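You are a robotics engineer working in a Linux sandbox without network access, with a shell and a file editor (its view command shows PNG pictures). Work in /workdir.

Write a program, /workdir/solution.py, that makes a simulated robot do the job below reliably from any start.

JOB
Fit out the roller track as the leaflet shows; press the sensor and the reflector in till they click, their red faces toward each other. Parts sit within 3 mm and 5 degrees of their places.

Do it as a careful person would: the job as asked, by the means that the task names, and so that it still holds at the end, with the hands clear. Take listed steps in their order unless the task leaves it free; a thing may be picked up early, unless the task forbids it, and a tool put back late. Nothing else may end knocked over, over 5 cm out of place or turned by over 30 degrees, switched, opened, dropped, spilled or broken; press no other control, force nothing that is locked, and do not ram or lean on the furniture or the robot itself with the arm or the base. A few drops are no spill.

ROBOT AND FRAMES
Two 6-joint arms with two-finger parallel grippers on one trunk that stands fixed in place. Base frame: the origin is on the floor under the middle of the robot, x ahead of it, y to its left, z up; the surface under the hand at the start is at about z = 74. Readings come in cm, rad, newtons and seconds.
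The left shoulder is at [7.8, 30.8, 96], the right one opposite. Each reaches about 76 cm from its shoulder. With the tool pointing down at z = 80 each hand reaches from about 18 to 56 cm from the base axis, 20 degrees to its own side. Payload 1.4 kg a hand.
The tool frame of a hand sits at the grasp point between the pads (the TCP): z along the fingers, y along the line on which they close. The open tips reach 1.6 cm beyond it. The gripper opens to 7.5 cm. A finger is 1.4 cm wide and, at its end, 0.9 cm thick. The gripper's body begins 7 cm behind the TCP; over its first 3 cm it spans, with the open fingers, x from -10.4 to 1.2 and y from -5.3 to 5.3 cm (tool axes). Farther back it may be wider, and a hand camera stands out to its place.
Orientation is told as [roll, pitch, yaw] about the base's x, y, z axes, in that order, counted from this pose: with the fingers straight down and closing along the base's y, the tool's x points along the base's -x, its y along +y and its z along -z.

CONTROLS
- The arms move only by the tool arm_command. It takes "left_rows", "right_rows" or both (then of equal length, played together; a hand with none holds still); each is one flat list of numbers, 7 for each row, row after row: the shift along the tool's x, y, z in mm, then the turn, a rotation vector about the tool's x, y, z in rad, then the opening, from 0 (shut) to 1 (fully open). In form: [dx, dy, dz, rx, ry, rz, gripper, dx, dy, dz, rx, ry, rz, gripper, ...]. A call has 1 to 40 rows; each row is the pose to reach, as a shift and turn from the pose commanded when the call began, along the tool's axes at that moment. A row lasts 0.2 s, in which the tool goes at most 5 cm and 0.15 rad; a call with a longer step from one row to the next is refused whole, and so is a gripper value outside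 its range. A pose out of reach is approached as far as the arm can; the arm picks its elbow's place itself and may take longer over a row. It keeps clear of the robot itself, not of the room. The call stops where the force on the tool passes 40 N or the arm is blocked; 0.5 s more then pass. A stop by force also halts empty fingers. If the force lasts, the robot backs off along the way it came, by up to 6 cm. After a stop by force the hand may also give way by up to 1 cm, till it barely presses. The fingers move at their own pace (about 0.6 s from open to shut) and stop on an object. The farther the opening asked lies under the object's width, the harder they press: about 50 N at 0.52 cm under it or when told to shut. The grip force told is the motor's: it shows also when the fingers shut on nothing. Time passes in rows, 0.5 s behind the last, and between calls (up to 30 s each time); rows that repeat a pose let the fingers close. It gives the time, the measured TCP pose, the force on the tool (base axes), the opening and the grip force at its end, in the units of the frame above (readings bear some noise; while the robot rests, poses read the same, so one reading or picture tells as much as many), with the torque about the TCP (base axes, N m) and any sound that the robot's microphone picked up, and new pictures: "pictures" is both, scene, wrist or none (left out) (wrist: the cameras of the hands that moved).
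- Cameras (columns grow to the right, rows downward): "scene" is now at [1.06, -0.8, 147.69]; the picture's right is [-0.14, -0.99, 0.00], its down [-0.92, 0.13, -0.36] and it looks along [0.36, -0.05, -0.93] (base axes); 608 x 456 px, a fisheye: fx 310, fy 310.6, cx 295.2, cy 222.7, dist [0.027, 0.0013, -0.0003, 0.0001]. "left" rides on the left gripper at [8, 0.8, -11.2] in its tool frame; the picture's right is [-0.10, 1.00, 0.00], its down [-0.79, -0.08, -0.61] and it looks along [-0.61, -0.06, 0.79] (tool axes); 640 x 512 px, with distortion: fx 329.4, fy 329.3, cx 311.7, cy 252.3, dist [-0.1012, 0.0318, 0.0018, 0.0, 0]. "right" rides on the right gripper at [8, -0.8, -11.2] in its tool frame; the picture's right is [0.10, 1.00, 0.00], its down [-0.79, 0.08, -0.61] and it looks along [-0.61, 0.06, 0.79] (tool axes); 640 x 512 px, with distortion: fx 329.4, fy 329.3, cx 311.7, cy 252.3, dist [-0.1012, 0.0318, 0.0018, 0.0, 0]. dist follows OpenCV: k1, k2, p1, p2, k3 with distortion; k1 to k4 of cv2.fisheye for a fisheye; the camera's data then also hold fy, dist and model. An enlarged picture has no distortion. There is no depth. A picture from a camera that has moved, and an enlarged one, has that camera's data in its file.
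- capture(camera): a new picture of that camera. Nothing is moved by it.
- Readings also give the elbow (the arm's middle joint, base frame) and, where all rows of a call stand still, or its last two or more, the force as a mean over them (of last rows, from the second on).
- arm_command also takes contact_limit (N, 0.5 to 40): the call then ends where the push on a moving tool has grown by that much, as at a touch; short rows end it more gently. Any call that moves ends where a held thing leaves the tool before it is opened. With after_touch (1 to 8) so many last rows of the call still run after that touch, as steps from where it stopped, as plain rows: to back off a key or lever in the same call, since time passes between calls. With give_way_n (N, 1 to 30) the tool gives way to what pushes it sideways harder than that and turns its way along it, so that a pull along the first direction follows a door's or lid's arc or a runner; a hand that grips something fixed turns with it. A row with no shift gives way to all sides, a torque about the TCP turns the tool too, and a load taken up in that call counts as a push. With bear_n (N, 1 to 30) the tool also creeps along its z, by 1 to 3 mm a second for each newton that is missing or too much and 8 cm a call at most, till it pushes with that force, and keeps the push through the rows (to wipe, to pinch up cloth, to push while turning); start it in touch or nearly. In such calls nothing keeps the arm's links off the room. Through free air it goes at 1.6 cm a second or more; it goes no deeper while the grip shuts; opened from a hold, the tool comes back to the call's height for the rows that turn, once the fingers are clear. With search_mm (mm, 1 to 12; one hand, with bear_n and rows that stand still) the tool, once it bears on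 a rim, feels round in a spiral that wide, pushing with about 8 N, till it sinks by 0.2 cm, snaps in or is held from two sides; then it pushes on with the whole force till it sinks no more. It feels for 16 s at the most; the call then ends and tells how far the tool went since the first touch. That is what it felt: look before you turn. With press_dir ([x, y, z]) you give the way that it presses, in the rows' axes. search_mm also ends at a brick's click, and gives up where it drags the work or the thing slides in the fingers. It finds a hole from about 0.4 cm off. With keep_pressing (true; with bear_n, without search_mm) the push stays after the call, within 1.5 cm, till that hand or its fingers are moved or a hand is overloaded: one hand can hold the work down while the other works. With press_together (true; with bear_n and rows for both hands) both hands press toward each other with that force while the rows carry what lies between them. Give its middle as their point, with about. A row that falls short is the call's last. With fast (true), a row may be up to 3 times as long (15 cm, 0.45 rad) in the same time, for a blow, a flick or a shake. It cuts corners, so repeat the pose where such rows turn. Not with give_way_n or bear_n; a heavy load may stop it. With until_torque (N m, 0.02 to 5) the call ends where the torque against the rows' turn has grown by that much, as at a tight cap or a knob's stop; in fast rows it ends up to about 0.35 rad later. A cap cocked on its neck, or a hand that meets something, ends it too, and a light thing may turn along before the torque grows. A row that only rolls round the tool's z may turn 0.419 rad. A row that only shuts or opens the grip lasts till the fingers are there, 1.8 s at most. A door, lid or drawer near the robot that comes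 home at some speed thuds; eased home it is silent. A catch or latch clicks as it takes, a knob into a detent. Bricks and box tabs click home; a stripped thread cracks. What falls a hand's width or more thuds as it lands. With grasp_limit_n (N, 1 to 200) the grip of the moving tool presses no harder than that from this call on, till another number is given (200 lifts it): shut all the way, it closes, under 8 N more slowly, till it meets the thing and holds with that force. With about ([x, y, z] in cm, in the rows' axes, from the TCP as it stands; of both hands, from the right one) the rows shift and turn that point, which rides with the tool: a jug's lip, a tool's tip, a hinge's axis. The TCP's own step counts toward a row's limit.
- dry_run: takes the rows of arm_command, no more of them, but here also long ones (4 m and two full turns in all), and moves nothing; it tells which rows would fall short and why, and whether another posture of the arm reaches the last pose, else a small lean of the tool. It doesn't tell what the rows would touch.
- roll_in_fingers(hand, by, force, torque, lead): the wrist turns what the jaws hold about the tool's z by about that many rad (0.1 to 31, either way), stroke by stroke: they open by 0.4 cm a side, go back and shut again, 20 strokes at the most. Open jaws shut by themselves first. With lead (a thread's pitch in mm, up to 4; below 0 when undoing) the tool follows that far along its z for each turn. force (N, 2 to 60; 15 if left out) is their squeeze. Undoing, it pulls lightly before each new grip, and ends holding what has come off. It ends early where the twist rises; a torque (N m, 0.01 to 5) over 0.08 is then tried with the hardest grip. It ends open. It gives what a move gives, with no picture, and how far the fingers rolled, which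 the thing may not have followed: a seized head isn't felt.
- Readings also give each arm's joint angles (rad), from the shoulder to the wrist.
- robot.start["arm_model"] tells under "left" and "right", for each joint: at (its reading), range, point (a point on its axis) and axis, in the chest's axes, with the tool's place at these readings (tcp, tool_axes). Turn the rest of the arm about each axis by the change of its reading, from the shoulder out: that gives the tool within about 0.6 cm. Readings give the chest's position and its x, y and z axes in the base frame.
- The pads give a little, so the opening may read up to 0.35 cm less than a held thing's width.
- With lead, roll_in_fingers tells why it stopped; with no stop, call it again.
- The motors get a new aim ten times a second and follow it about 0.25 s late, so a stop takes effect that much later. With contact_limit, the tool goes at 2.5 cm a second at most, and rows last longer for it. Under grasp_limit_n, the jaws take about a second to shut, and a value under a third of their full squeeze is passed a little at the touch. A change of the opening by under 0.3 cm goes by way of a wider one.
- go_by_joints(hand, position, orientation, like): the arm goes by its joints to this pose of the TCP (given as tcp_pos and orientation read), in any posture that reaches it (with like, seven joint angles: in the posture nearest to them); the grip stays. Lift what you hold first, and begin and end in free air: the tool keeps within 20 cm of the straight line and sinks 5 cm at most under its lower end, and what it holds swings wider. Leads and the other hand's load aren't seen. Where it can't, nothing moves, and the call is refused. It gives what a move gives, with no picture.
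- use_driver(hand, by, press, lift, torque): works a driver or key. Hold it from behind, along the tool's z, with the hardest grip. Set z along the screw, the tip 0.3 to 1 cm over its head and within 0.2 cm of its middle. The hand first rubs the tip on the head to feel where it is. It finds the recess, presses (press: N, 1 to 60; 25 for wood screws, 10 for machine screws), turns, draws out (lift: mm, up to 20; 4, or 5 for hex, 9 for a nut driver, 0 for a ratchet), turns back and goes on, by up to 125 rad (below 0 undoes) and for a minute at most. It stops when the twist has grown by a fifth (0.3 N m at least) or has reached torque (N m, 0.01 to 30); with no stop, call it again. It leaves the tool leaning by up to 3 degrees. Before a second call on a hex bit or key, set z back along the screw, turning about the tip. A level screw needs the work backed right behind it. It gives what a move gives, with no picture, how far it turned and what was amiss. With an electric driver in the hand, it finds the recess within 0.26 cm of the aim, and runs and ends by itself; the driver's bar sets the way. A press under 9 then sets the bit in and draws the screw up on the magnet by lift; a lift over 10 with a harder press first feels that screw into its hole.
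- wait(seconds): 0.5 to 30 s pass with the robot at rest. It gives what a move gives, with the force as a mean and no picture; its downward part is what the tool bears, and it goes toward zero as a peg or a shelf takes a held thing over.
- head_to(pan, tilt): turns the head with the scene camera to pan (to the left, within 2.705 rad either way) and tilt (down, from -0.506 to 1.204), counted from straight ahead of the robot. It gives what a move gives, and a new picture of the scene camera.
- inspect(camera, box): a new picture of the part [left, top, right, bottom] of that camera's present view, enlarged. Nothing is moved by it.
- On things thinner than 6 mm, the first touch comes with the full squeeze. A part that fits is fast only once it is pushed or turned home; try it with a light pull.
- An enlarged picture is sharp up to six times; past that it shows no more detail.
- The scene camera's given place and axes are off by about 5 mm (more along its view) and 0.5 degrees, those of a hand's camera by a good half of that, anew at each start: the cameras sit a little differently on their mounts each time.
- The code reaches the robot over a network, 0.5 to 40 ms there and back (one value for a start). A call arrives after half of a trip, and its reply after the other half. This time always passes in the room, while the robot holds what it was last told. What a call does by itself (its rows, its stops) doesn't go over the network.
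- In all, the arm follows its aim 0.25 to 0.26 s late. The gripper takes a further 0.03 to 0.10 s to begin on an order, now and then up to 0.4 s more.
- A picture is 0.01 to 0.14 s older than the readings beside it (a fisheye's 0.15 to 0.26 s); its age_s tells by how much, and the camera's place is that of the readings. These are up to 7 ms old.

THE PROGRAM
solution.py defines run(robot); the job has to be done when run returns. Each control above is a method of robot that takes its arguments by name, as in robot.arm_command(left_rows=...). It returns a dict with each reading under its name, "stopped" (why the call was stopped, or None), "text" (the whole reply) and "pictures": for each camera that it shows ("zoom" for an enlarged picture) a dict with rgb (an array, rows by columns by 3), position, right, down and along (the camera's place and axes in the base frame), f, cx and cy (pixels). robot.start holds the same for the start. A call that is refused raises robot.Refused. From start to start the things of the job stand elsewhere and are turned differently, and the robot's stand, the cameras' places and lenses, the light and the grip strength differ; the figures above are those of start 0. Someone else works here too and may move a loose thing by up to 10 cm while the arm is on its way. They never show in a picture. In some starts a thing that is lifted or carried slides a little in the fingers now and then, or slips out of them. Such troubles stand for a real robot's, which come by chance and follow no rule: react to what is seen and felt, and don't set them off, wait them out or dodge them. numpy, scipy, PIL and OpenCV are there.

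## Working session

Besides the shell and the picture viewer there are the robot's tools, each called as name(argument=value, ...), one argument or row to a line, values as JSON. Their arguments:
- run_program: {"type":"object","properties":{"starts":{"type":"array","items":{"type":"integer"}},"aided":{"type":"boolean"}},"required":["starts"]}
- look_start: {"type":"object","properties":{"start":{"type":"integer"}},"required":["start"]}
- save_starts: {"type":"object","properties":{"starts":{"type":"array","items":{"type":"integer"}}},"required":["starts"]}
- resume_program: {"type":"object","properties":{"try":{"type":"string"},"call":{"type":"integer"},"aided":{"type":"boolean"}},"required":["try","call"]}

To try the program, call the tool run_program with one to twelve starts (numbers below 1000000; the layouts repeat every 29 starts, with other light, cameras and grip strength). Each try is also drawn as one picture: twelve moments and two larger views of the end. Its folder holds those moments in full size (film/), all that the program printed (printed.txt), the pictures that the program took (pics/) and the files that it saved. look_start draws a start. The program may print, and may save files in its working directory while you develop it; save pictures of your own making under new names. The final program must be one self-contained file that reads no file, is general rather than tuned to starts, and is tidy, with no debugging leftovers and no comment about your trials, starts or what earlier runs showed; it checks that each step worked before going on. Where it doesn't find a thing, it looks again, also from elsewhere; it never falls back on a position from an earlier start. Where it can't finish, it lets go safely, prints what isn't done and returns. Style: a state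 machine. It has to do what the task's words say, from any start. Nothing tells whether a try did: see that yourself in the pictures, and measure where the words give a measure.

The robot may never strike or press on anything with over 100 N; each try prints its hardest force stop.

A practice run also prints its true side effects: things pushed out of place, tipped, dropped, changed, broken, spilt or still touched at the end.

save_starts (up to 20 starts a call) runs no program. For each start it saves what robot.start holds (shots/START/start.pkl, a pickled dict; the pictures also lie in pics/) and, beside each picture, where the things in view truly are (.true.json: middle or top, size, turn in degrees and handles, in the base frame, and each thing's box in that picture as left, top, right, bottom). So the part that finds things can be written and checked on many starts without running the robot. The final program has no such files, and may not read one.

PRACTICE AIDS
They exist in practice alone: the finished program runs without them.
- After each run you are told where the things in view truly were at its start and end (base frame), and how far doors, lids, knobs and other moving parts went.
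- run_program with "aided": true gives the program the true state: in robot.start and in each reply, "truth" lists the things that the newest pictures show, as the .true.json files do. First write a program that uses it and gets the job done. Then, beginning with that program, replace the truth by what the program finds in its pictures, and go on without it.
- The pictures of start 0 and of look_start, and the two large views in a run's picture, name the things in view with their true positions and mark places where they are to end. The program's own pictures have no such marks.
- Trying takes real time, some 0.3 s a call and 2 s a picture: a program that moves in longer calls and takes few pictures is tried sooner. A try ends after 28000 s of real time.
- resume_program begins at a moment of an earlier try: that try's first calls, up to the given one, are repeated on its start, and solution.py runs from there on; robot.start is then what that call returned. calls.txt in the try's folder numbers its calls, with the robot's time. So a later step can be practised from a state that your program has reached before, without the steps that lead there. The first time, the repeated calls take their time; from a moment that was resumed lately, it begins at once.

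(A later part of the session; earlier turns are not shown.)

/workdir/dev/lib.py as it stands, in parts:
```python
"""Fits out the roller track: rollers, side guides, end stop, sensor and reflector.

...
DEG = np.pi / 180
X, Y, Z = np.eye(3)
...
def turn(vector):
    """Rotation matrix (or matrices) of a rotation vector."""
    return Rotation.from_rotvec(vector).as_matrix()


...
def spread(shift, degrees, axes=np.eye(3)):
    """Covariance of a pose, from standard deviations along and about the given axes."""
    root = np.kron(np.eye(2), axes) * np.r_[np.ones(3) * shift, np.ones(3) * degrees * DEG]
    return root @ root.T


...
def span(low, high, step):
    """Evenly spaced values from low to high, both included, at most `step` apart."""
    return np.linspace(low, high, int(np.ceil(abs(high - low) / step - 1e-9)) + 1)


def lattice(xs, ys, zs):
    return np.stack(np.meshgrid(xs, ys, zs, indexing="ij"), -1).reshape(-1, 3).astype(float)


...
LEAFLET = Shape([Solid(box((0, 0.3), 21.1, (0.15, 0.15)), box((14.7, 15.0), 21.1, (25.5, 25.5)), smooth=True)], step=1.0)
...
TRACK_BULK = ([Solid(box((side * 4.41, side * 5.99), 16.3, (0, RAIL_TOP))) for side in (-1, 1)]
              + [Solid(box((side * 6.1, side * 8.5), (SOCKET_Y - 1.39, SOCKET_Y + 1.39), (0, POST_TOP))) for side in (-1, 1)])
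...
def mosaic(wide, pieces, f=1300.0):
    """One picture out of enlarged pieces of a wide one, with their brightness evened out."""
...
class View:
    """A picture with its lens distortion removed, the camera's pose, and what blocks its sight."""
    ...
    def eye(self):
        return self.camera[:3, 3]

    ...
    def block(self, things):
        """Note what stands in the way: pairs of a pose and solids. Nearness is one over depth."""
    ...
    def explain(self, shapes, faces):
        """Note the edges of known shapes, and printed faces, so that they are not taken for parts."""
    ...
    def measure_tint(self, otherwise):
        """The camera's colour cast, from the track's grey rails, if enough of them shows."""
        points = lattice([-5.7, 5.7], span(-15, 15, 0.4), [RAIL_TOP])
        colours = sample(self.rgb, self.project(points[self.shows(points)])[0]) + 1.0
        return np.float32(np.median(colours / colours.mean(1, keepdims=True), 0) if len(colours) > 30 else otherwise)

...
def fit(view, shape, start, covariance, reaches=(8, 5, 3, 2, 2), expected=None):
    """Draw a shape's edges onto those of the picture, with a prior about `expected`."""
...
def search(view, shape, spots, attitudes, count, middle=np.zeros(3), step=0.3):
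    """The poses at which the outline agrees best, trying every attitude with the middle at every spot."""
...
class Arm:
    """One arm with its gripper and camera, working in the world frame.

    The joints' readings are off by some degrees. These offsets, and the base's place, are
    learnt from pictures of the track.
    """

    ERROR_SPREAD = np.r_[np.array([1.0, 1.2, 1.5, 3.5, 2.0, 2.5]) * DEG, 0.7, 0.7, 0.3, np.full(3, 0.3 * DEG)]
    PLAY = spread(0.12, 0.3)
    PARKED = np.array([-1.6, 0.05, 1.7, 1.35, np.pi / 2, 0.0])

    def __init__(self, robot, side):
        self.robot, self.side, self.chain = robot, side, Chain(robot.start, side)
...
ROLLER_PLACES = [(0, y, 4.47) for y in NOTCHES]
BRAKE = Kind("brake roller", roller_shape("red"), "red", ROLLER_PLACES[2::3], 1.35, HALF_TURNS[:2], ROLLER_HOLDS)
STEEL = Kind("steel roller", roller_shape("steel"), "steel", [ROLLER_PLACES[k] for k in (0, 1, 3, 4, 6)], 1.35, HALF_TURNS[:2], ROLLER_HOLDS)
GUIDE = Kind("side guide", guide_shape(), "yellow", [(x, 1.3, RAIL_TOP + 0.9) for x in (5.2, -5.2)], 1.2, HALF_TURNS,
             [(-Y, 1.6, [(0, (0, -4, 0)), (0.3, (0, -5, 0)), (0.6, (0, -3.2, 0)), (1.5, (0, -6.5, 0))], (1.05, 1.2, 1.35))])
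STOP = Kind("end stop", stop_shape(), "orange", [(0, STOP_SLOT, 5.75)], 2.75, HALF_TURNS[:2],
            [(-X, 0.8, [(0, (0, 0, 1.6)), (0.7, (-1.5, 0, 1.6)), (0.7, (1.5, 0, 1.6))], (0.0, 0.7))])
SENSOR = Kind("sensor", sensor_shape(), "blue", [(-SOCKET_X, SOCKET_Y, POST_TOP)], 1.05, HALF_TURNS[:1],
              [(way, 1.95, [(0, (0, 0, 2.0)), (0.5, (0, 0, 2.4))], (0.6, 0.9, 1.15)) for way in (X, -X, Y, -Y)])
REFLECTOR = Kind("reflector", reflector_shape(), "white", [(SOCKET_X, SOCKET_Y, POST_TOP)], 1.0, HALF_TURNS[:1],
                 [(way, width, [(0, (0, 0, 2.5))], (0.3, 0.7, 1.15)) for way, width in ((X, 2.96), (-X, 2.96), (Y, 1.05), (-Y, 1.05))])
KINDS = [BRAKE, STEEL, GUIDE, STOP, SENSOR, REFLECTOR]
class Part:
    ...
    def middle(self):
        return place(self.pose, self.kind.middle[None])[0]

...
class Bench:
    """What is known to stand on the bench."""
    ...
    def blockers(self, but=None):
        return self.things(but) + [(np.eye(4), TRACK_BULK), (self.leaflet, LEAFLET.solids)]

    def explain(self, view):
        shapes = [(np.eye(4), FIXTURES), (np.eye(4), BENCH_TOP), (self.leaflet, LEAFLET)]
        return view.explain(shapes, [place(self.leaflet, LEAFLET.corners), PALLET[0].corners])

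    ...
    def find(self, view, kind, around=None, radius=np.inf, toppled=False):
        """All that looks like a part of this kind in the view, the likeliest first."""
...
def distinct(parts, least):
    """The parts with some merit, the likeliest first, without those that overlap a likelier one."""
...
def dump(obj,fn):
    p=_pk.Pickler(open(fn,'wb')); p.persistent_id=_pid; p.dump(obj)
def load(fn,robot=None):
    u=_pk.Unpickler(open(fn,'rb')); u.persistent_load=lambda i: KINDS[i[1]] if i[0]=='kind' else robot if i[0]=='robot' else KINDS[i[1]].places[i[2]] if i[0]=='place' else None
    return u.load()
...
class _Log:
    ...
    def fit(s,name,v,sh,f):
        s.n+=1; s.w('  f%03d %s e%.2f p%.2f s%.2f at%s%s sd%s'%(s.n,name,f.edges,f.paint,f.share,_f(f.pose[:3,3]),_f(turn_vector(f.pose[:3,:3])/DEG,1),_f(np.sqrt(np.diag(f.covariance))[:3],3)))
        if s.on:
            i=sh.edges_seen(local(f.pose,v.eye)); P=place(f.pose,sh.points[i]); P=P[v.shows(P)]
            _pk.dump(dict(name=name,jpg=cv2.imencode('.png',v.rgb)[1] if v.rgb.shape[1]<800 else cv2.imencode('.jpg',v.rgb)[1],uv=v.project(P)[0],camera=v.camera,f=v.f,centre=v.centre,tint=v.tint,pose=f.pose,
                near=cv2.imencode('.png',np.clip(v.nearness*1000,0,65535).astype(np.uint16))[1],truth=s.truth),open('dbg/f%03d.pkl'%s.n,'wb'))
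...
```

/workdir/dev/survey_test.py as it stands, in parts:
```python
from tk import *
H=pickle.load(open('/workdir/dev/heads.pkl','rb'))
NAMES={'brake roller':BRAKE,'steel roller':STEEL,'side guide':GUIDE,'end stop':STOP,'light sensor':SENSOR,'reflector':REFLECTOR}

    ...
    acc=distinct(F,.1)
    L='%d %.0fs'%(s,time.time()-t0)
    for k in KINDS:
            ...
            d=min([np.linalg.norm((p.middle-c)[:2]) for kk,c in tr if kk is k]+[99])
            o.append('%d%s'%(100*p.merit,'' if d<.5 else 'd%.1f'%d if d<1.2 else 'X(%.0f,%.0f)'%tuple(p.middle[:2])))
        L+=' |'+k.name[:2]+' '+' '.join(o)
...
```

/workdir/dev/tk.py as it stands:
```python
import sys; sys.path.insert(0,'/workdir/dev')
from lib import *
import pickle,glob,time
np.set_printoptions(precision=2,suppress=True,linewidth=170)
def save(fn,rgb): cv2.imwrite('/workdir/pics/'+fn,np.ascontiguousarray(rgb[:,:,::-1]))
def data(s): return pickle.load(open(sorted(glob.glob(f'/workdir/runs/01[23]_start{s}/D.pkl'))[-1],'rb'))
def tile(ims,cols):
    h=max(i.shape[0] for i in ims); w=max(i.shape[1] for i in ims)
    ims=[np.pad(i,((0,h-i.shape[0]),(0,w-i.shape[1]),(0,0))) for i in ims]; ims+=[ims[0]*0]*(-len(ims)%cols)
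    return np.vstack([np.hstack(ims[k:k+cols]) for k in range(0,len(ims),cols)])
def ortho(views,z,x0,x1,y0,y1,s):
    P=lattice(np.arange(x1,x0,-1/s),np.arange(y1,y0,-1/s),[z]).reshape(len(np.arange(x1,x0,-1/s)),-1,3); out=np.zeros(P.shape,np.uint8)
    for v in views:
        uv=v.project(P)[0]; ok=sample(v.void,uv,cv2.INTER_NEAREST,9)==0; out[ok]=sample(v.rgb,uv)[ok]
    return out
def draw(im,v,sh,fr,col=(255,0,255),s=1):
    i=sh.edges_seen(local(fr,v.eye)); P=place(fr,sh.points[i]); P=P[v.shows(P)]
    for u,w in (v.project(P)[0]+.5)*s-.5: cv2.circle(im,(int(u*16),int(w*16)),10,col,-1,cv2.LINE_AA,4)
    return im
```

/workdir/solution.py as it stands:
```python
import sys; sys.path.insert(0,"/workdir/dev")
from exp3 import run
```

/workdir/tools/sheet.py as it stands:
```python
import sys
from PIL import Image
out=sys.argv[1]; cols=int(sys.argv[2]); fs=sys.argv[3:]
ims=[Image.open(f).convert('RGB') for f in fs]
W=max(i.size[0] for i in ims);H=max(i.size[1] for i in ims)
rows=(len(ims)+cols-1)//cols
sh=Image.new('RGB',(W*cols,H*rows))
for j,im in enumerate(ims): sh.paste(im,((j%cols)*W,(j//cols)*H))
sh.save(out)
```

```bash
cd /workdir
cat > dev/mkbench.py <<'EOF'
from tk import *
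H=pickle.load(open('/workdir/dev/heads.pkl','rb'))
class R: pass
def leaf(v):
    c=search(v,LEAFLET,lattice(span(9,20,.4),span(-8,8,.4),[0]),turn(np.outer(span(-8,8,1)*DEG,Z)),4,step=.8)
    return max((fit(v,LEAFLET,k,spread([1,1,.05],[.1,.1,2]),(12,8,5,3,2)) for k in c),key=lambda f:f.merit).pose
NAMES={'brake roller':BRAKE,'steel roller':STEEL,'side guide':GUIDE,'end stop':STOP,'light sensor':SENSOR,'reflector':REFLECTOR}
for s in map(int,sys.argv[1:]):
    D=data(s); B=Bench(leaf(View(D['leaflet'],H[s]).block([(np.eye(4),TRACK_BULK)]))); tint=View(D['zooms'][2],H[s]).measure_tint((1,1,1))
    tr=[(NAMES[t['name']],np.array(t['centre'])-D['track']+[.15,.1,0]) for t in D['head']['truth'] if t['name'] in NAMES]
    t0=time.time(); v=B.explain(View(mosaic(D['head']['pictures']['scene'],D['zooms']),H[s],tint).block(B.blockers()))
    acc=distinct([p for k in KINDS for p in B.find(v,k)],.1); L='%d %.0fs'%(s,time.time()-t0)
    for k in KINDS:
        o=[]
        for p in [p for p in acc if p.kind is k][:len(k.places)+1]:
            d=min([np.linalg.norm((p.middle-c)[:2]) for kk,c in tr if kk is k]+[99])
            o.append('%d%s'%(100*p.merit,'' if d<.5 else 'd%.1f'%d if d<1.2 else 'X(%.0f,%.0f)'%tuple(p.middle[:2])))
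        L+=' |'+k.name[:2]+' '+' '.join(o); B.parts+=[p for p in acc if p.kind is k][:len(k.places)]
    print(L,flush=True); dump((B.leaflet,B.parts,D['track']-[.15,.1,0]),f'/workdir/dev/bench{s}.pkl')
    cv2.imwrite(f'/workdir/pics/ortho{s}.png',ortho([v],1.1,-16,32,-48,56,7)[:,:,::-1])
EOF
cd dev; export OMP_NUM_THREADS=1 OPENBLAS_NUM_THREADS=1; (python mkbench.py 0 1 2 3 4 5 6 7 > a.txt &  python mkbench.py 8 9 10 11 12 13 14 > b.txt; wait); cat a.txt b.txt; python ../tools/sheet.py ../pics/show.png 2 ../pics/ortho{2,3,6,7,9,10,11,12}.png
```

```text
0 23s |br 76 66 |st 68 63 61 40 33 17X(4,7) |si 71 69 |en 69 10X(9,-36) |se 67 |re 59
1 20s |br 70 62 |st 73 67 67 60 35 11X(1,27) |si 78 77 |en 67 |se 73 |re 40
2 20s |br 77 64 |st 72 72 56 56 33 16X(-3,12) |si 74 69 |en 67 |se 62 10X(-7,-46) |re 54 19X(7,6)
3 17s |br 80 74 |st 75 72 65 63 61 |si 73 71 |en 65 |se 66 |re 54
4 19s |br 69 52 |st 73 70 67 64 58 17X(11,-36) |si 73 70 |en 67 |se 71 |re 50
5 21s |br 80 75 |st 78 73 68 63 55 |si 76 75 |en 71 |se 68 |re 58 19X(-4,4)
6 19s |br 79 70 |st 75 73 67 56 40 |si 72 71 |en 69 |se 64 |re 40
7 17s |br 79 76 |st 77 69 65 61 44 |si 71 68 |en 64 |se 73 |re 47
8 21s |br 58 56 |st 64 64 59 57 36 |si 73 68 |en 64 |se 61 |re 
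9 21s |br 79 67d0.5 |st 75 69 68 64 59 |si 76 75 |en 63 |se 65 |re 53
10 19s |br 78 66 17X(8,5) |st 68 56 54 50 48 |si 76 75 |en 65 |se 51 |re 52
11 18s |br 80 79 |st 75 74 73 47 37 14X(-5,33) |si 76 73 |en 66 |se 57 |re 59 26X(-4,5)
12 20s |br 80 74 |st 69 66 66 64 64 20X(9,17) |si 74 71 |en 71 |se 64 16X(20,-38) |re 57
13 22s |br 77 74d0.5 |st 77 76 69 60 33 |si 75 72 |en 65 |se 63 |re 51
14 18s |br 71 70 |st 71 71 64 63 51 10X(35,61) |si 78 77 |en 61 |se 62 |re 40
```

```bash
cd /workdir && ls && wc -l src/*.py && cat build.py && cat dev/go.py && cat dev/cfg.json
```

```text
build.py
dev
pics
runs
shots
solution.py
src
start0
tools
   94 src/10_geometry.py
  208 src/20_shapes.py
  339 src/30_vision.py
  222 src/40_arm.py
   56 src/45_head.py
  202 src/50_bench.py
  156 src/60_plan.py
  288 src/70_job.py
   64 src/devlog.py
 1629 total
import glob,sys,re
final=len(sys.argv)>1 and sys.argv[1]=='final'
txt=''.join(open(f).read() for f in sorted(glob.glob('/workdir/src/[0-9]*.py')))
if final:
    txt=''.join(l for l in txt.splitlines(True) if not l.rstrip().endswith('# DEV')).rstrip()+'\n'
    open('/workdir/solution.py','w').write(txt)
else:
    open('/workdir/dev/lib.py','w').write(txt+'\n'+open('/workdir/src/devlog.py').read())
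    if len(sys.argv)>1: open('/workdir/solution.py','w').write('import sys; sys.path.insert(0,"/workdir/dev")\nfrom %s import run\n'%sys.argv[1])
import lib,traceback,json,os,glob
def run(robot):
    cfg=json.load(open('/workdir/dev/cfg.json')); L=lib.LOG; L.skip=[lib.KINDS[i] for i in cfg.get('skip',[])]
    robot=L.begin(robot)
    try:
        if cfg.get('resume'):
            fn=glob.glob('/workdir/runs/%s*/dbg/s%04d_%s*.pkl'%tuple(cfg['resume']))[0]; job,name=lib.load_job(fn,robot); L.calls=cfg['resume'][1]
            job.work(getattr(job,name))
        else: lib.run(robot)
    except Exception: L.w(traceback.format_exc()); print(traceback.format_exc()[-600:])
{"skip":[0,1]}
```

```bash
cd /workdir && cat src/00*.py src/10_geometry.py src/20_shapes.py
```

```text
"""Fits out the roller track: rollers, side guides, end stop, sensor and reflector.

The head camera finds the track and the loose parts. The track then serves as the world frame
(origin under its middle, on the bench; x across it, y along it, z up) and as the target on which
the arms are calibrated. Every part is measured again by the hand's camera before it is gripped,
while it is held over its place, and after it has been let go. Lengths are in cm, angles in rad.
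"""
import collections
import functools
import itertools

import cv2
import numpy as np
from scipy.spatial import ConvexHull
from scipy.spatial.transform import Rotation

# ---------------------------------------------------------------------------------- geometry

DEG = np.pi / 180
X, Y, Z = np.eye(3)
TOOL_DOWN = np.diag([-1.0, 1.0, -1.0])


def turn(vector):
    """Rotation matrix (or matrices) of a rotation vector."""
    return Rotation.from_rotvec(vector).as_matrix()


def turn_vector(matrix):
    return Rotation.from_matrix(matrix).as_rotvec()


def pose(at=(0, 0, 0), axes=np.eye(3)):
    """4 x 4 pose (or poses) from a position and a rotation matrix."""
    at, axes = np.asarray(at, float), np.asarray(axes, float)
    out = np.zeros(np.broadcast_shapes(at.shape[:-1], axes.shape[:-2]) + (4, 4))
    out[..., :3, :3], out[..., :3, 3], out[..., 3, 3] = axes, at, 1
    return out


def inverse(frame):
    return np.linalg.inv(frame)


def place(frame, points):
    """Points given in a frame (or in each of several), in the parent's coordinates."""
    return np.asarray(points) @ np.swapaxes(frame[..., :3, :3], -1, -2) + frame[..., None, :3, 3]


def local(frame, point):
    return (point - frame[:3, 3]) @ frame[:3, :3]


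def raised(frame, height):
    return pose(np.multiply.outer(height, Z)) @ frame


def nudged(frame, step):
    """The frame shifted by step[:3] and turned about its own origin by step[3:] (world axes)."""
    return pose(frame[..., :3, 3] + step[..., :3], turn(step[..., 3:]) @ frame[..., :3, :3])


def gap(goal, frame):
    """The step that nudges the frame onto the goal."""
    spin = turn_vector(goal[..., :3, :3] @ np.swapaxes(frame[..., :3, :3], -1, -2))
    return np.concatenate([goal[..., :3, 3] - frame[..., :3, 3], spin], -1)


def spread(shift, degrees, axes=np.eye(3)):
    """Covariance of a pose, from standard deviations along and about the given axes."""
    root = np.kron(np.eye(2), axes) * np.r_[np.ones(3) * shift, np.ones(3) * degrees * DEG]
    return root @ root.T


def levered(covariance, arm):
    """The covariance of a rigid body's pose, told for a point that lies `arm` farther on."""
    lever = np.eye(6)
    lever[:3, 3:] = np.cross(np.eye(3), arm).T
    return lever @ covariance @ lever.T


def unit(vector):
    return vector / (np.linalg.norm(vector, axis=-1, keepdims=True) + 1e-12)


def span(low, high, step):
    """Evenly spaced values from low to high, both included, at most `step` apart."""
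    return np.linspace(low, high, int(np.ceil(abs(high - low) / step - 1e-9)) + 1)


def lattice(xs, ys, zs):
    return np.stack(np.meshgrid(xs, ys, zs, indexing="ij"), -1).reshape(-1, 3).astype(float)


# ------------------------------------------------------------------------------------ shapes


class Solid:
    """A convex body with a paint. Of a smooth one, only the outline shows."""

    def __init__(self, *corners, paint=None, smooth=False):
        self.corners, self.paint, self.smooth = np.vstack(corners).astype(float), paint, smooth
        self.hull, self.centre = ConvexHull(self.corners), self.corners.mean(0)
        self.radius = np.linalg.norm(self.corners - self.centre, axis=1).max()
        distinct = np.unique(np.round(self.hull.equations, 5), axis=0, return_index=True)[1]
        self.normals, self.offsets = self.hull.equations[distinct, :3], self.hull.equations[distinct, 3]

    def holds(self, points):
        return (points @ self.normals.T + self.offsets).max(-1) < 0

    def hides(self, eye, points):
        """Which of the points lie behind this body, seen from the eye."""
        start = self.normals @ eye + self.offsets + 0.03
        end = points @ self.normals.T + self.offsets + 0.03
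        cross = start / np.where(np.abs(start - end) < 1e-9, 1e-9, start - end)
        enters = np.where((start > 0) & (end <= 0), cross, 0).max(1)
        leaves = np.where((start <= 0) & (end > 0), cross, 1).min(1)
        return (enters < leaves) & ~((start > 0) & (end > 0)).any(1)

    def edge_samples(self, step):
        """Rows of point, direction, the two faces' normals, weight and sharpness, along all edges."""
        rows, planes = [], self.hull.equations[:, :3]
        for face, triangle in enumerate(self.hull.simplices):
            for corner, other in enumerate(self.hull.neighbors[face]):
                if other > face and planes[face] @ planes[other] < 0.9999:
                    a, b = self.corners[np.delete(triangle, corner)]
                    length = np.linalg.norm(b - a)
                    count = max(1, round(length / step))
                    sharp = planes[face] @ planes[other] < 0.85 and not self.smooth
                    rest = np.r_[(b - a) / length, planes[face], planes[other], min(1, length / step), sharp]
                    rows += [np.r_[a + (b - a) * (k + 0.5) / count, rest] for k in range(count)]
        return np.array(rows)

    def face_samples(self, step):
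        """Rows of point and normal, spread evenly over the faces."""
        triangles = self.corners[self.hull.simplices]
        sides = triangles[:, 1:] - triangles[:, :1]
        areas = np.cumsum(np.linalg.norm(np.cross(sides[:, 0], sides[:, 1]), axis=1)) / 2
        count = int(areas[-1] / step**2) + 24
        face = np.searchsorted(areas, (np.arange(count) + 0.5) / count * areas[-1])
        mix = np.outer(np.arange(count) + 0.5, [0.754878, 0.569840]) % 1
        mix = np.where(mix.sum(1, keepdims=True) > 1, 1 - mix, mix)
        points = triangles[face, 0] + (mix[:, :, None] * sides[face]).sum(1)
        return np.c_[points, self.hull.equations[face, :3]]


class Shape:
    """A union of solids, with samples of its edges and of its painted faces."""

    def __init__(self, solids, step=0.3):
        self.solids, self.step = solids, step
        self.corners = np.vstack([solid.corners for solid in solids])
        edges, faces, paints = [], [np.zeros((0, 6))], []
        for solid in solids:
            rows = solid.edge_samples(step)
            point, left, right = rows[:, :3], rows[:, 6:9], rows[:, 9:12]
            a, b, c = (self.holds(point + 0.02 * way, solid) for way in (left - right, right - left, left + right))
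            edges.append(rows[(~a & ~b & ~c) | ((a ^ b) & c)])
            if solid.paint:
                rows = solid.face_samples(1.5 * step)
                faces.append(rows[~self.holds(rows[:, :3] + 0.03 * rows[:, 3:], solid)])
                paints += [solid.paint] * len(faces[-1])
        edges, faces = np.vstack(edges), np.vstack(faces)
        self.points, self.directions, self.lefts, self.rights = (edges[:, k:k + 3] for k in (0, 3, 6, 9))
        self.weights, self.creases = edges[:, 12], edges[:, 13] > 0
        self.spots, self.spot_normals, self.paints = faces[:, :3], faces[:, 3:], np.array(paints)

    def holds(self, points, but=None):
        inside = np.zeros(len(points), bool)
        for solid in self.solids:
            if solid is not but:
                inside |= solid.holds(points)
        return inside

    def unhidden(self, eye, points, picked):
        index = np.nonzero(picked)[0]
        sights = unit(points[index] - eye)
        for solid in self.solids:
            toward = solid.centre - eye
            near = np.nonzero(toward @ toward - (sights @ toward) ** 2 < solid.radius**2)[0]
            if len(near):
                hidden = near[solid.hides(eye, points[index[near]])]
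                index, sights = np.delete(index, hidden), np.delete(sights, hidden, 0)
        return index

    def edges_seen(self, eye):
        sight = unit(eye - self.points)
        a, b = (self.lefts * sight).sum(1), (self.rights * sight).sum(1)
        return self.unhidden(eye, self.points, ((a > 0) ^ (b > 0)) | ((a > 0.15) & (b > 0.15) & self.creases))

    def spots_seen(self, eye):
        return self.unhidden(eye, self.spots, (self.spot_normals * unit(eye - self.spots)).sum(1) > 0.3)


def box(x, y, z):
    """Corners of a box; each argument is a range, or half a length about zero."""
    return lattice(*[(-side, side) if np.isscalar(side) else side for side in (x, y, z)])


def ring(centre, radius, axis=2, count=16):
    angles = np.arange(count) * 2 * np.pi / count
    flat = np.c_[np.cos(angles), np.sin(angles), np.zeros(count)]
    return np.asarray(centre) + radius * np.roll(flat, axis + 1, axis=1)


def rod(profile, paint, z=0.0, count=16):
    """A round body along x, from pairs of x and radius."""
    return Solid(*[ring((x, 0, z), radius, 0, count) for x, radius in profile], paint=paint, smooth=True)


BENCH_HEIGHT = 74.0
RAIL_TOP = 5.5
NOTCHES = [13.3 - 4 * k for k in range(7)]
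STOP_SLOT, SOCKET_Y, SOCKET_X, POST_TOP = -14.3, -10.7, 7.4, 6.2


def track_solids():
    solids = [Solid(box(8.77, 18.26, (0, 0.8)))]
    cuts = [(y, 0.36, 1.33) for y in NOTCHES] + [(STOP_SLOT, 0.455, 2.75)]
    highs, lows = [16.3] + [y - half for y, half, _ in cuts], [y + half for y, half, _ in cuts] + [-16.3]
    for side in (-1, 1):
        teeth = (side * 4.41, side * 5.24)
        solids.append(Solid(box((side * 5.24, side * 5.99), 16.3, (0.8, RAIL_TOP))))
        for low, high in zip(lows, highs):
            crown = (low + 0.18 * (low > -16), high - 0.18 * (high < 16))
            solids.append(Solid(box(teeth, (low, high), (0.8, 5.28)), box(teeth, crown, (5.4, RAIL_TOP))))
        solids += [Solid(box(teeth, (y - half, y + half), (0.8, RAIL_TOP - depth))) for y, half, depth in cuts]
        for y in (11.3, -8.7):
            levels = ((RAIL_TOP, 0.245), (6.48, 0.245), (6.68, 0.1))
            solids.append(Solid(*[ring((side * 5.2, y, z), radius) for z, radius in levels]))
        solids += [Solid(*[ring((side * 7.6, y, z), 0.42) for z in (0.8, 1.17)]) for y in (-17.1, 17.1)]
    for x, (low, high), half_x, half_y in ((-SOCKET_X, (-8.49, -6.11), 0.55, 0.56), (SOCKET_X, (6.29, 8.5), 0.28, 0.955)):
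        hole, tall = (SOCKET_Y - half_y, SOCKET_Y + half_y), (0.8, POST_TOP)
        solids += [Solid(box((low, high), (SOCKET_Y + side * half_y, SOCKET_Y + side * 1.39), tall)) for side in (-1, 1)]
        solids += [Solid(box(wall, hole, tall)) for wall in ((low, x - half_x), (x + half_x, high))]
        solids.append(Solid(box((x - half_x, x + half_x), hole, (0.8, POST_TOP - 1.1))))
    return solids


def fixture_solids():
    """The roller tray and the holder strip, which are bolted to the bench beside the track."""
    solids = [Solid(box((-10.5, 14.45), (23.3, 43.25), (0, 0.6))), Solid(box((-8.0, 16.9), (-41.05, -35.9), (0, 0.6)))]
    solids += [Solid(box(0.37, 0.17, (0.6, 1.0)) + at) for at in lattice([-7.5, -0.9, 4.9, 11.5], 24.9 + 2.4 * np.arange(8), [0])]
    solids += [Solid(box(1.07, 1.39, (0.6, 1.8)) + (x, -38.5, 0)) for x in (-4.1, 1.3)]
    solids += [Solid(box(0.59, 0.34, (0.6, 1.75)) + at) for at in lattice([6.6, 13.4], [-39.3, -37.7], [0])]
    return solids + [Solid(*[ring((x, y, z), 0.42) for z in (0.6, 0.97)]) for x, y in ((2, 28.5), (2, 38.1), (-6.9, -38.5), (15.9, -38.5))]


TRACK = Shape(track_solids(), step=0.4)
FIXTURES = Shape(TRACK.solids + fixture_solids(), step=0.4)
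PALLET = [Solid(box((-9.0, 15.1), (51.2, 80), (0, 3.0))), Solid(box((-3.5, 10), (52.0, 54.5), (0, 6.5)))]
NEXT_BENCH = [Solid(box((-35, 45), (-75, -53), (0, 5.5)))]
LEAFLET = Shape([Solid(box((0, 0.3), 21.1, (0.15, 0.15)), box((14.7, 15.0), 21.1, (25.5, 25.5)), smooth=True)], step=1.0)
LEAFLET_BULK = [Solid(box((-0.1, 20), 21.2, (0, 0)), box((14.5, 20), 21.2, (26.5, 26.5)))]
BENCH_X, BENCH_Y = (-15.1, 40.0), (-48.5, 62.0)
BENCH_TOP = Shape([Solid(box((-15.1, 60), (-48.5, 90), (-3, 0)))], step=1.0)
TRACK_BULK = ([Solid(box((side * 4.41, side * 5.99), 16.3, (0, RAIL_TOP))) for side in (-1, 1)]
              + [Solid(box((side * 6.1, side * 8.5), (SOCKET_Y - 1.39, SOCKET_Y + 1.39), (0, POST_TOP))) for side in (-1, 1)])


def roller_shape(paint):
    solids = [rod([(-4.0, 1.05), (-3.95, 1.1), (3.95, 1.1), (4.0, 1.05)], paint, count=32)]
    for end in (-1, 1):
        solids += [rod([(end * 4.0, 0.935), (end * 4.13, 0.935), (end * 4.18, 0.885)], "black", count=24),
                   rod([(end * 4.18, 0.3), (end * 5.03, 0.3), (end * 5.08, 0.25)], None, count=12)]
    return Shape(solids)


def guide_shape():
    body = Solid(box(0.805, 13.25, 0.9), box(0.36, 13.95, 0.9), paint="yellow")
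    holes = [Solid(*[ring((0, y, z), 0.29) for z in (-0.925, 0.925)], paint="dark", smooth=True) for y in (-10, 10)]
    return Shape([body] + holes, step=0.3)


def stop_shape():
    return Shape([Solid(box(5.1, 0.39, (-3.0, 2.47)), box(4.56, 0.39, (3.05, 3.05)), paint="orange")])


def sensor_shape():
    return Shape([Solid(box(0.985, 0.96, (0, 3.29)), paint="blue"),
                  Solid(box((0.41, 1.05), 0.7, (1.0, 3.41)), paint="glass"),
                  Solid(box(0.48, 0.48, (-1.0, 0)), paint="dark"),
                  rod([(-1.8, 0.38), (-0.9, 0.38)], None, z=1.13)], step=0.2)


def reflector_shape():
    return Shape([Solid(box(0.5, 1.5, (0, 3.82)), paint="white"),
                  Solid(box((-0.57, -0.4), 1.22, (0.8, 3.62)), paint="glass", smooth=True),
                  Solid(box(0.25, 0.9, (-1.0, 0)), paint="dark")], step=0.2)


# The gripper in its tool frame. A finger is given with its inner face at y = 0.
FINGER_SECTIONS = [box((-0.52, 0.68), (0.0, 0.27), (1.6, 1.6)), box((-2.63, 0.66), (0.03, 0.75), (-1.02, -1.02)),
                   box((-5.42, 0.70), (0.33, 1.94), (-4.0, -4.0)), box((-9.5, 0.7), (0.3, 2.4), (-5.3, -7.0))]
PALM = Solid(box((-10.0, 0.9), 4.6, (-9.0, -6.8)), box((-7.5, -1.3), 3.1, (-14.0, -9.0)))


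def finger_solids(width, sections=4):
    pieces = list(zip(FINGER_SECTIONS, FINGER_SECTIONS[1:sections]))
    return [Solid(*[(end + Y * width / 2) * (1, side, 1) for end in piece], smooth=True) for side in (-1, 1) for piece in pieces]

cat: 'src/00*.py': No such file or directory
```

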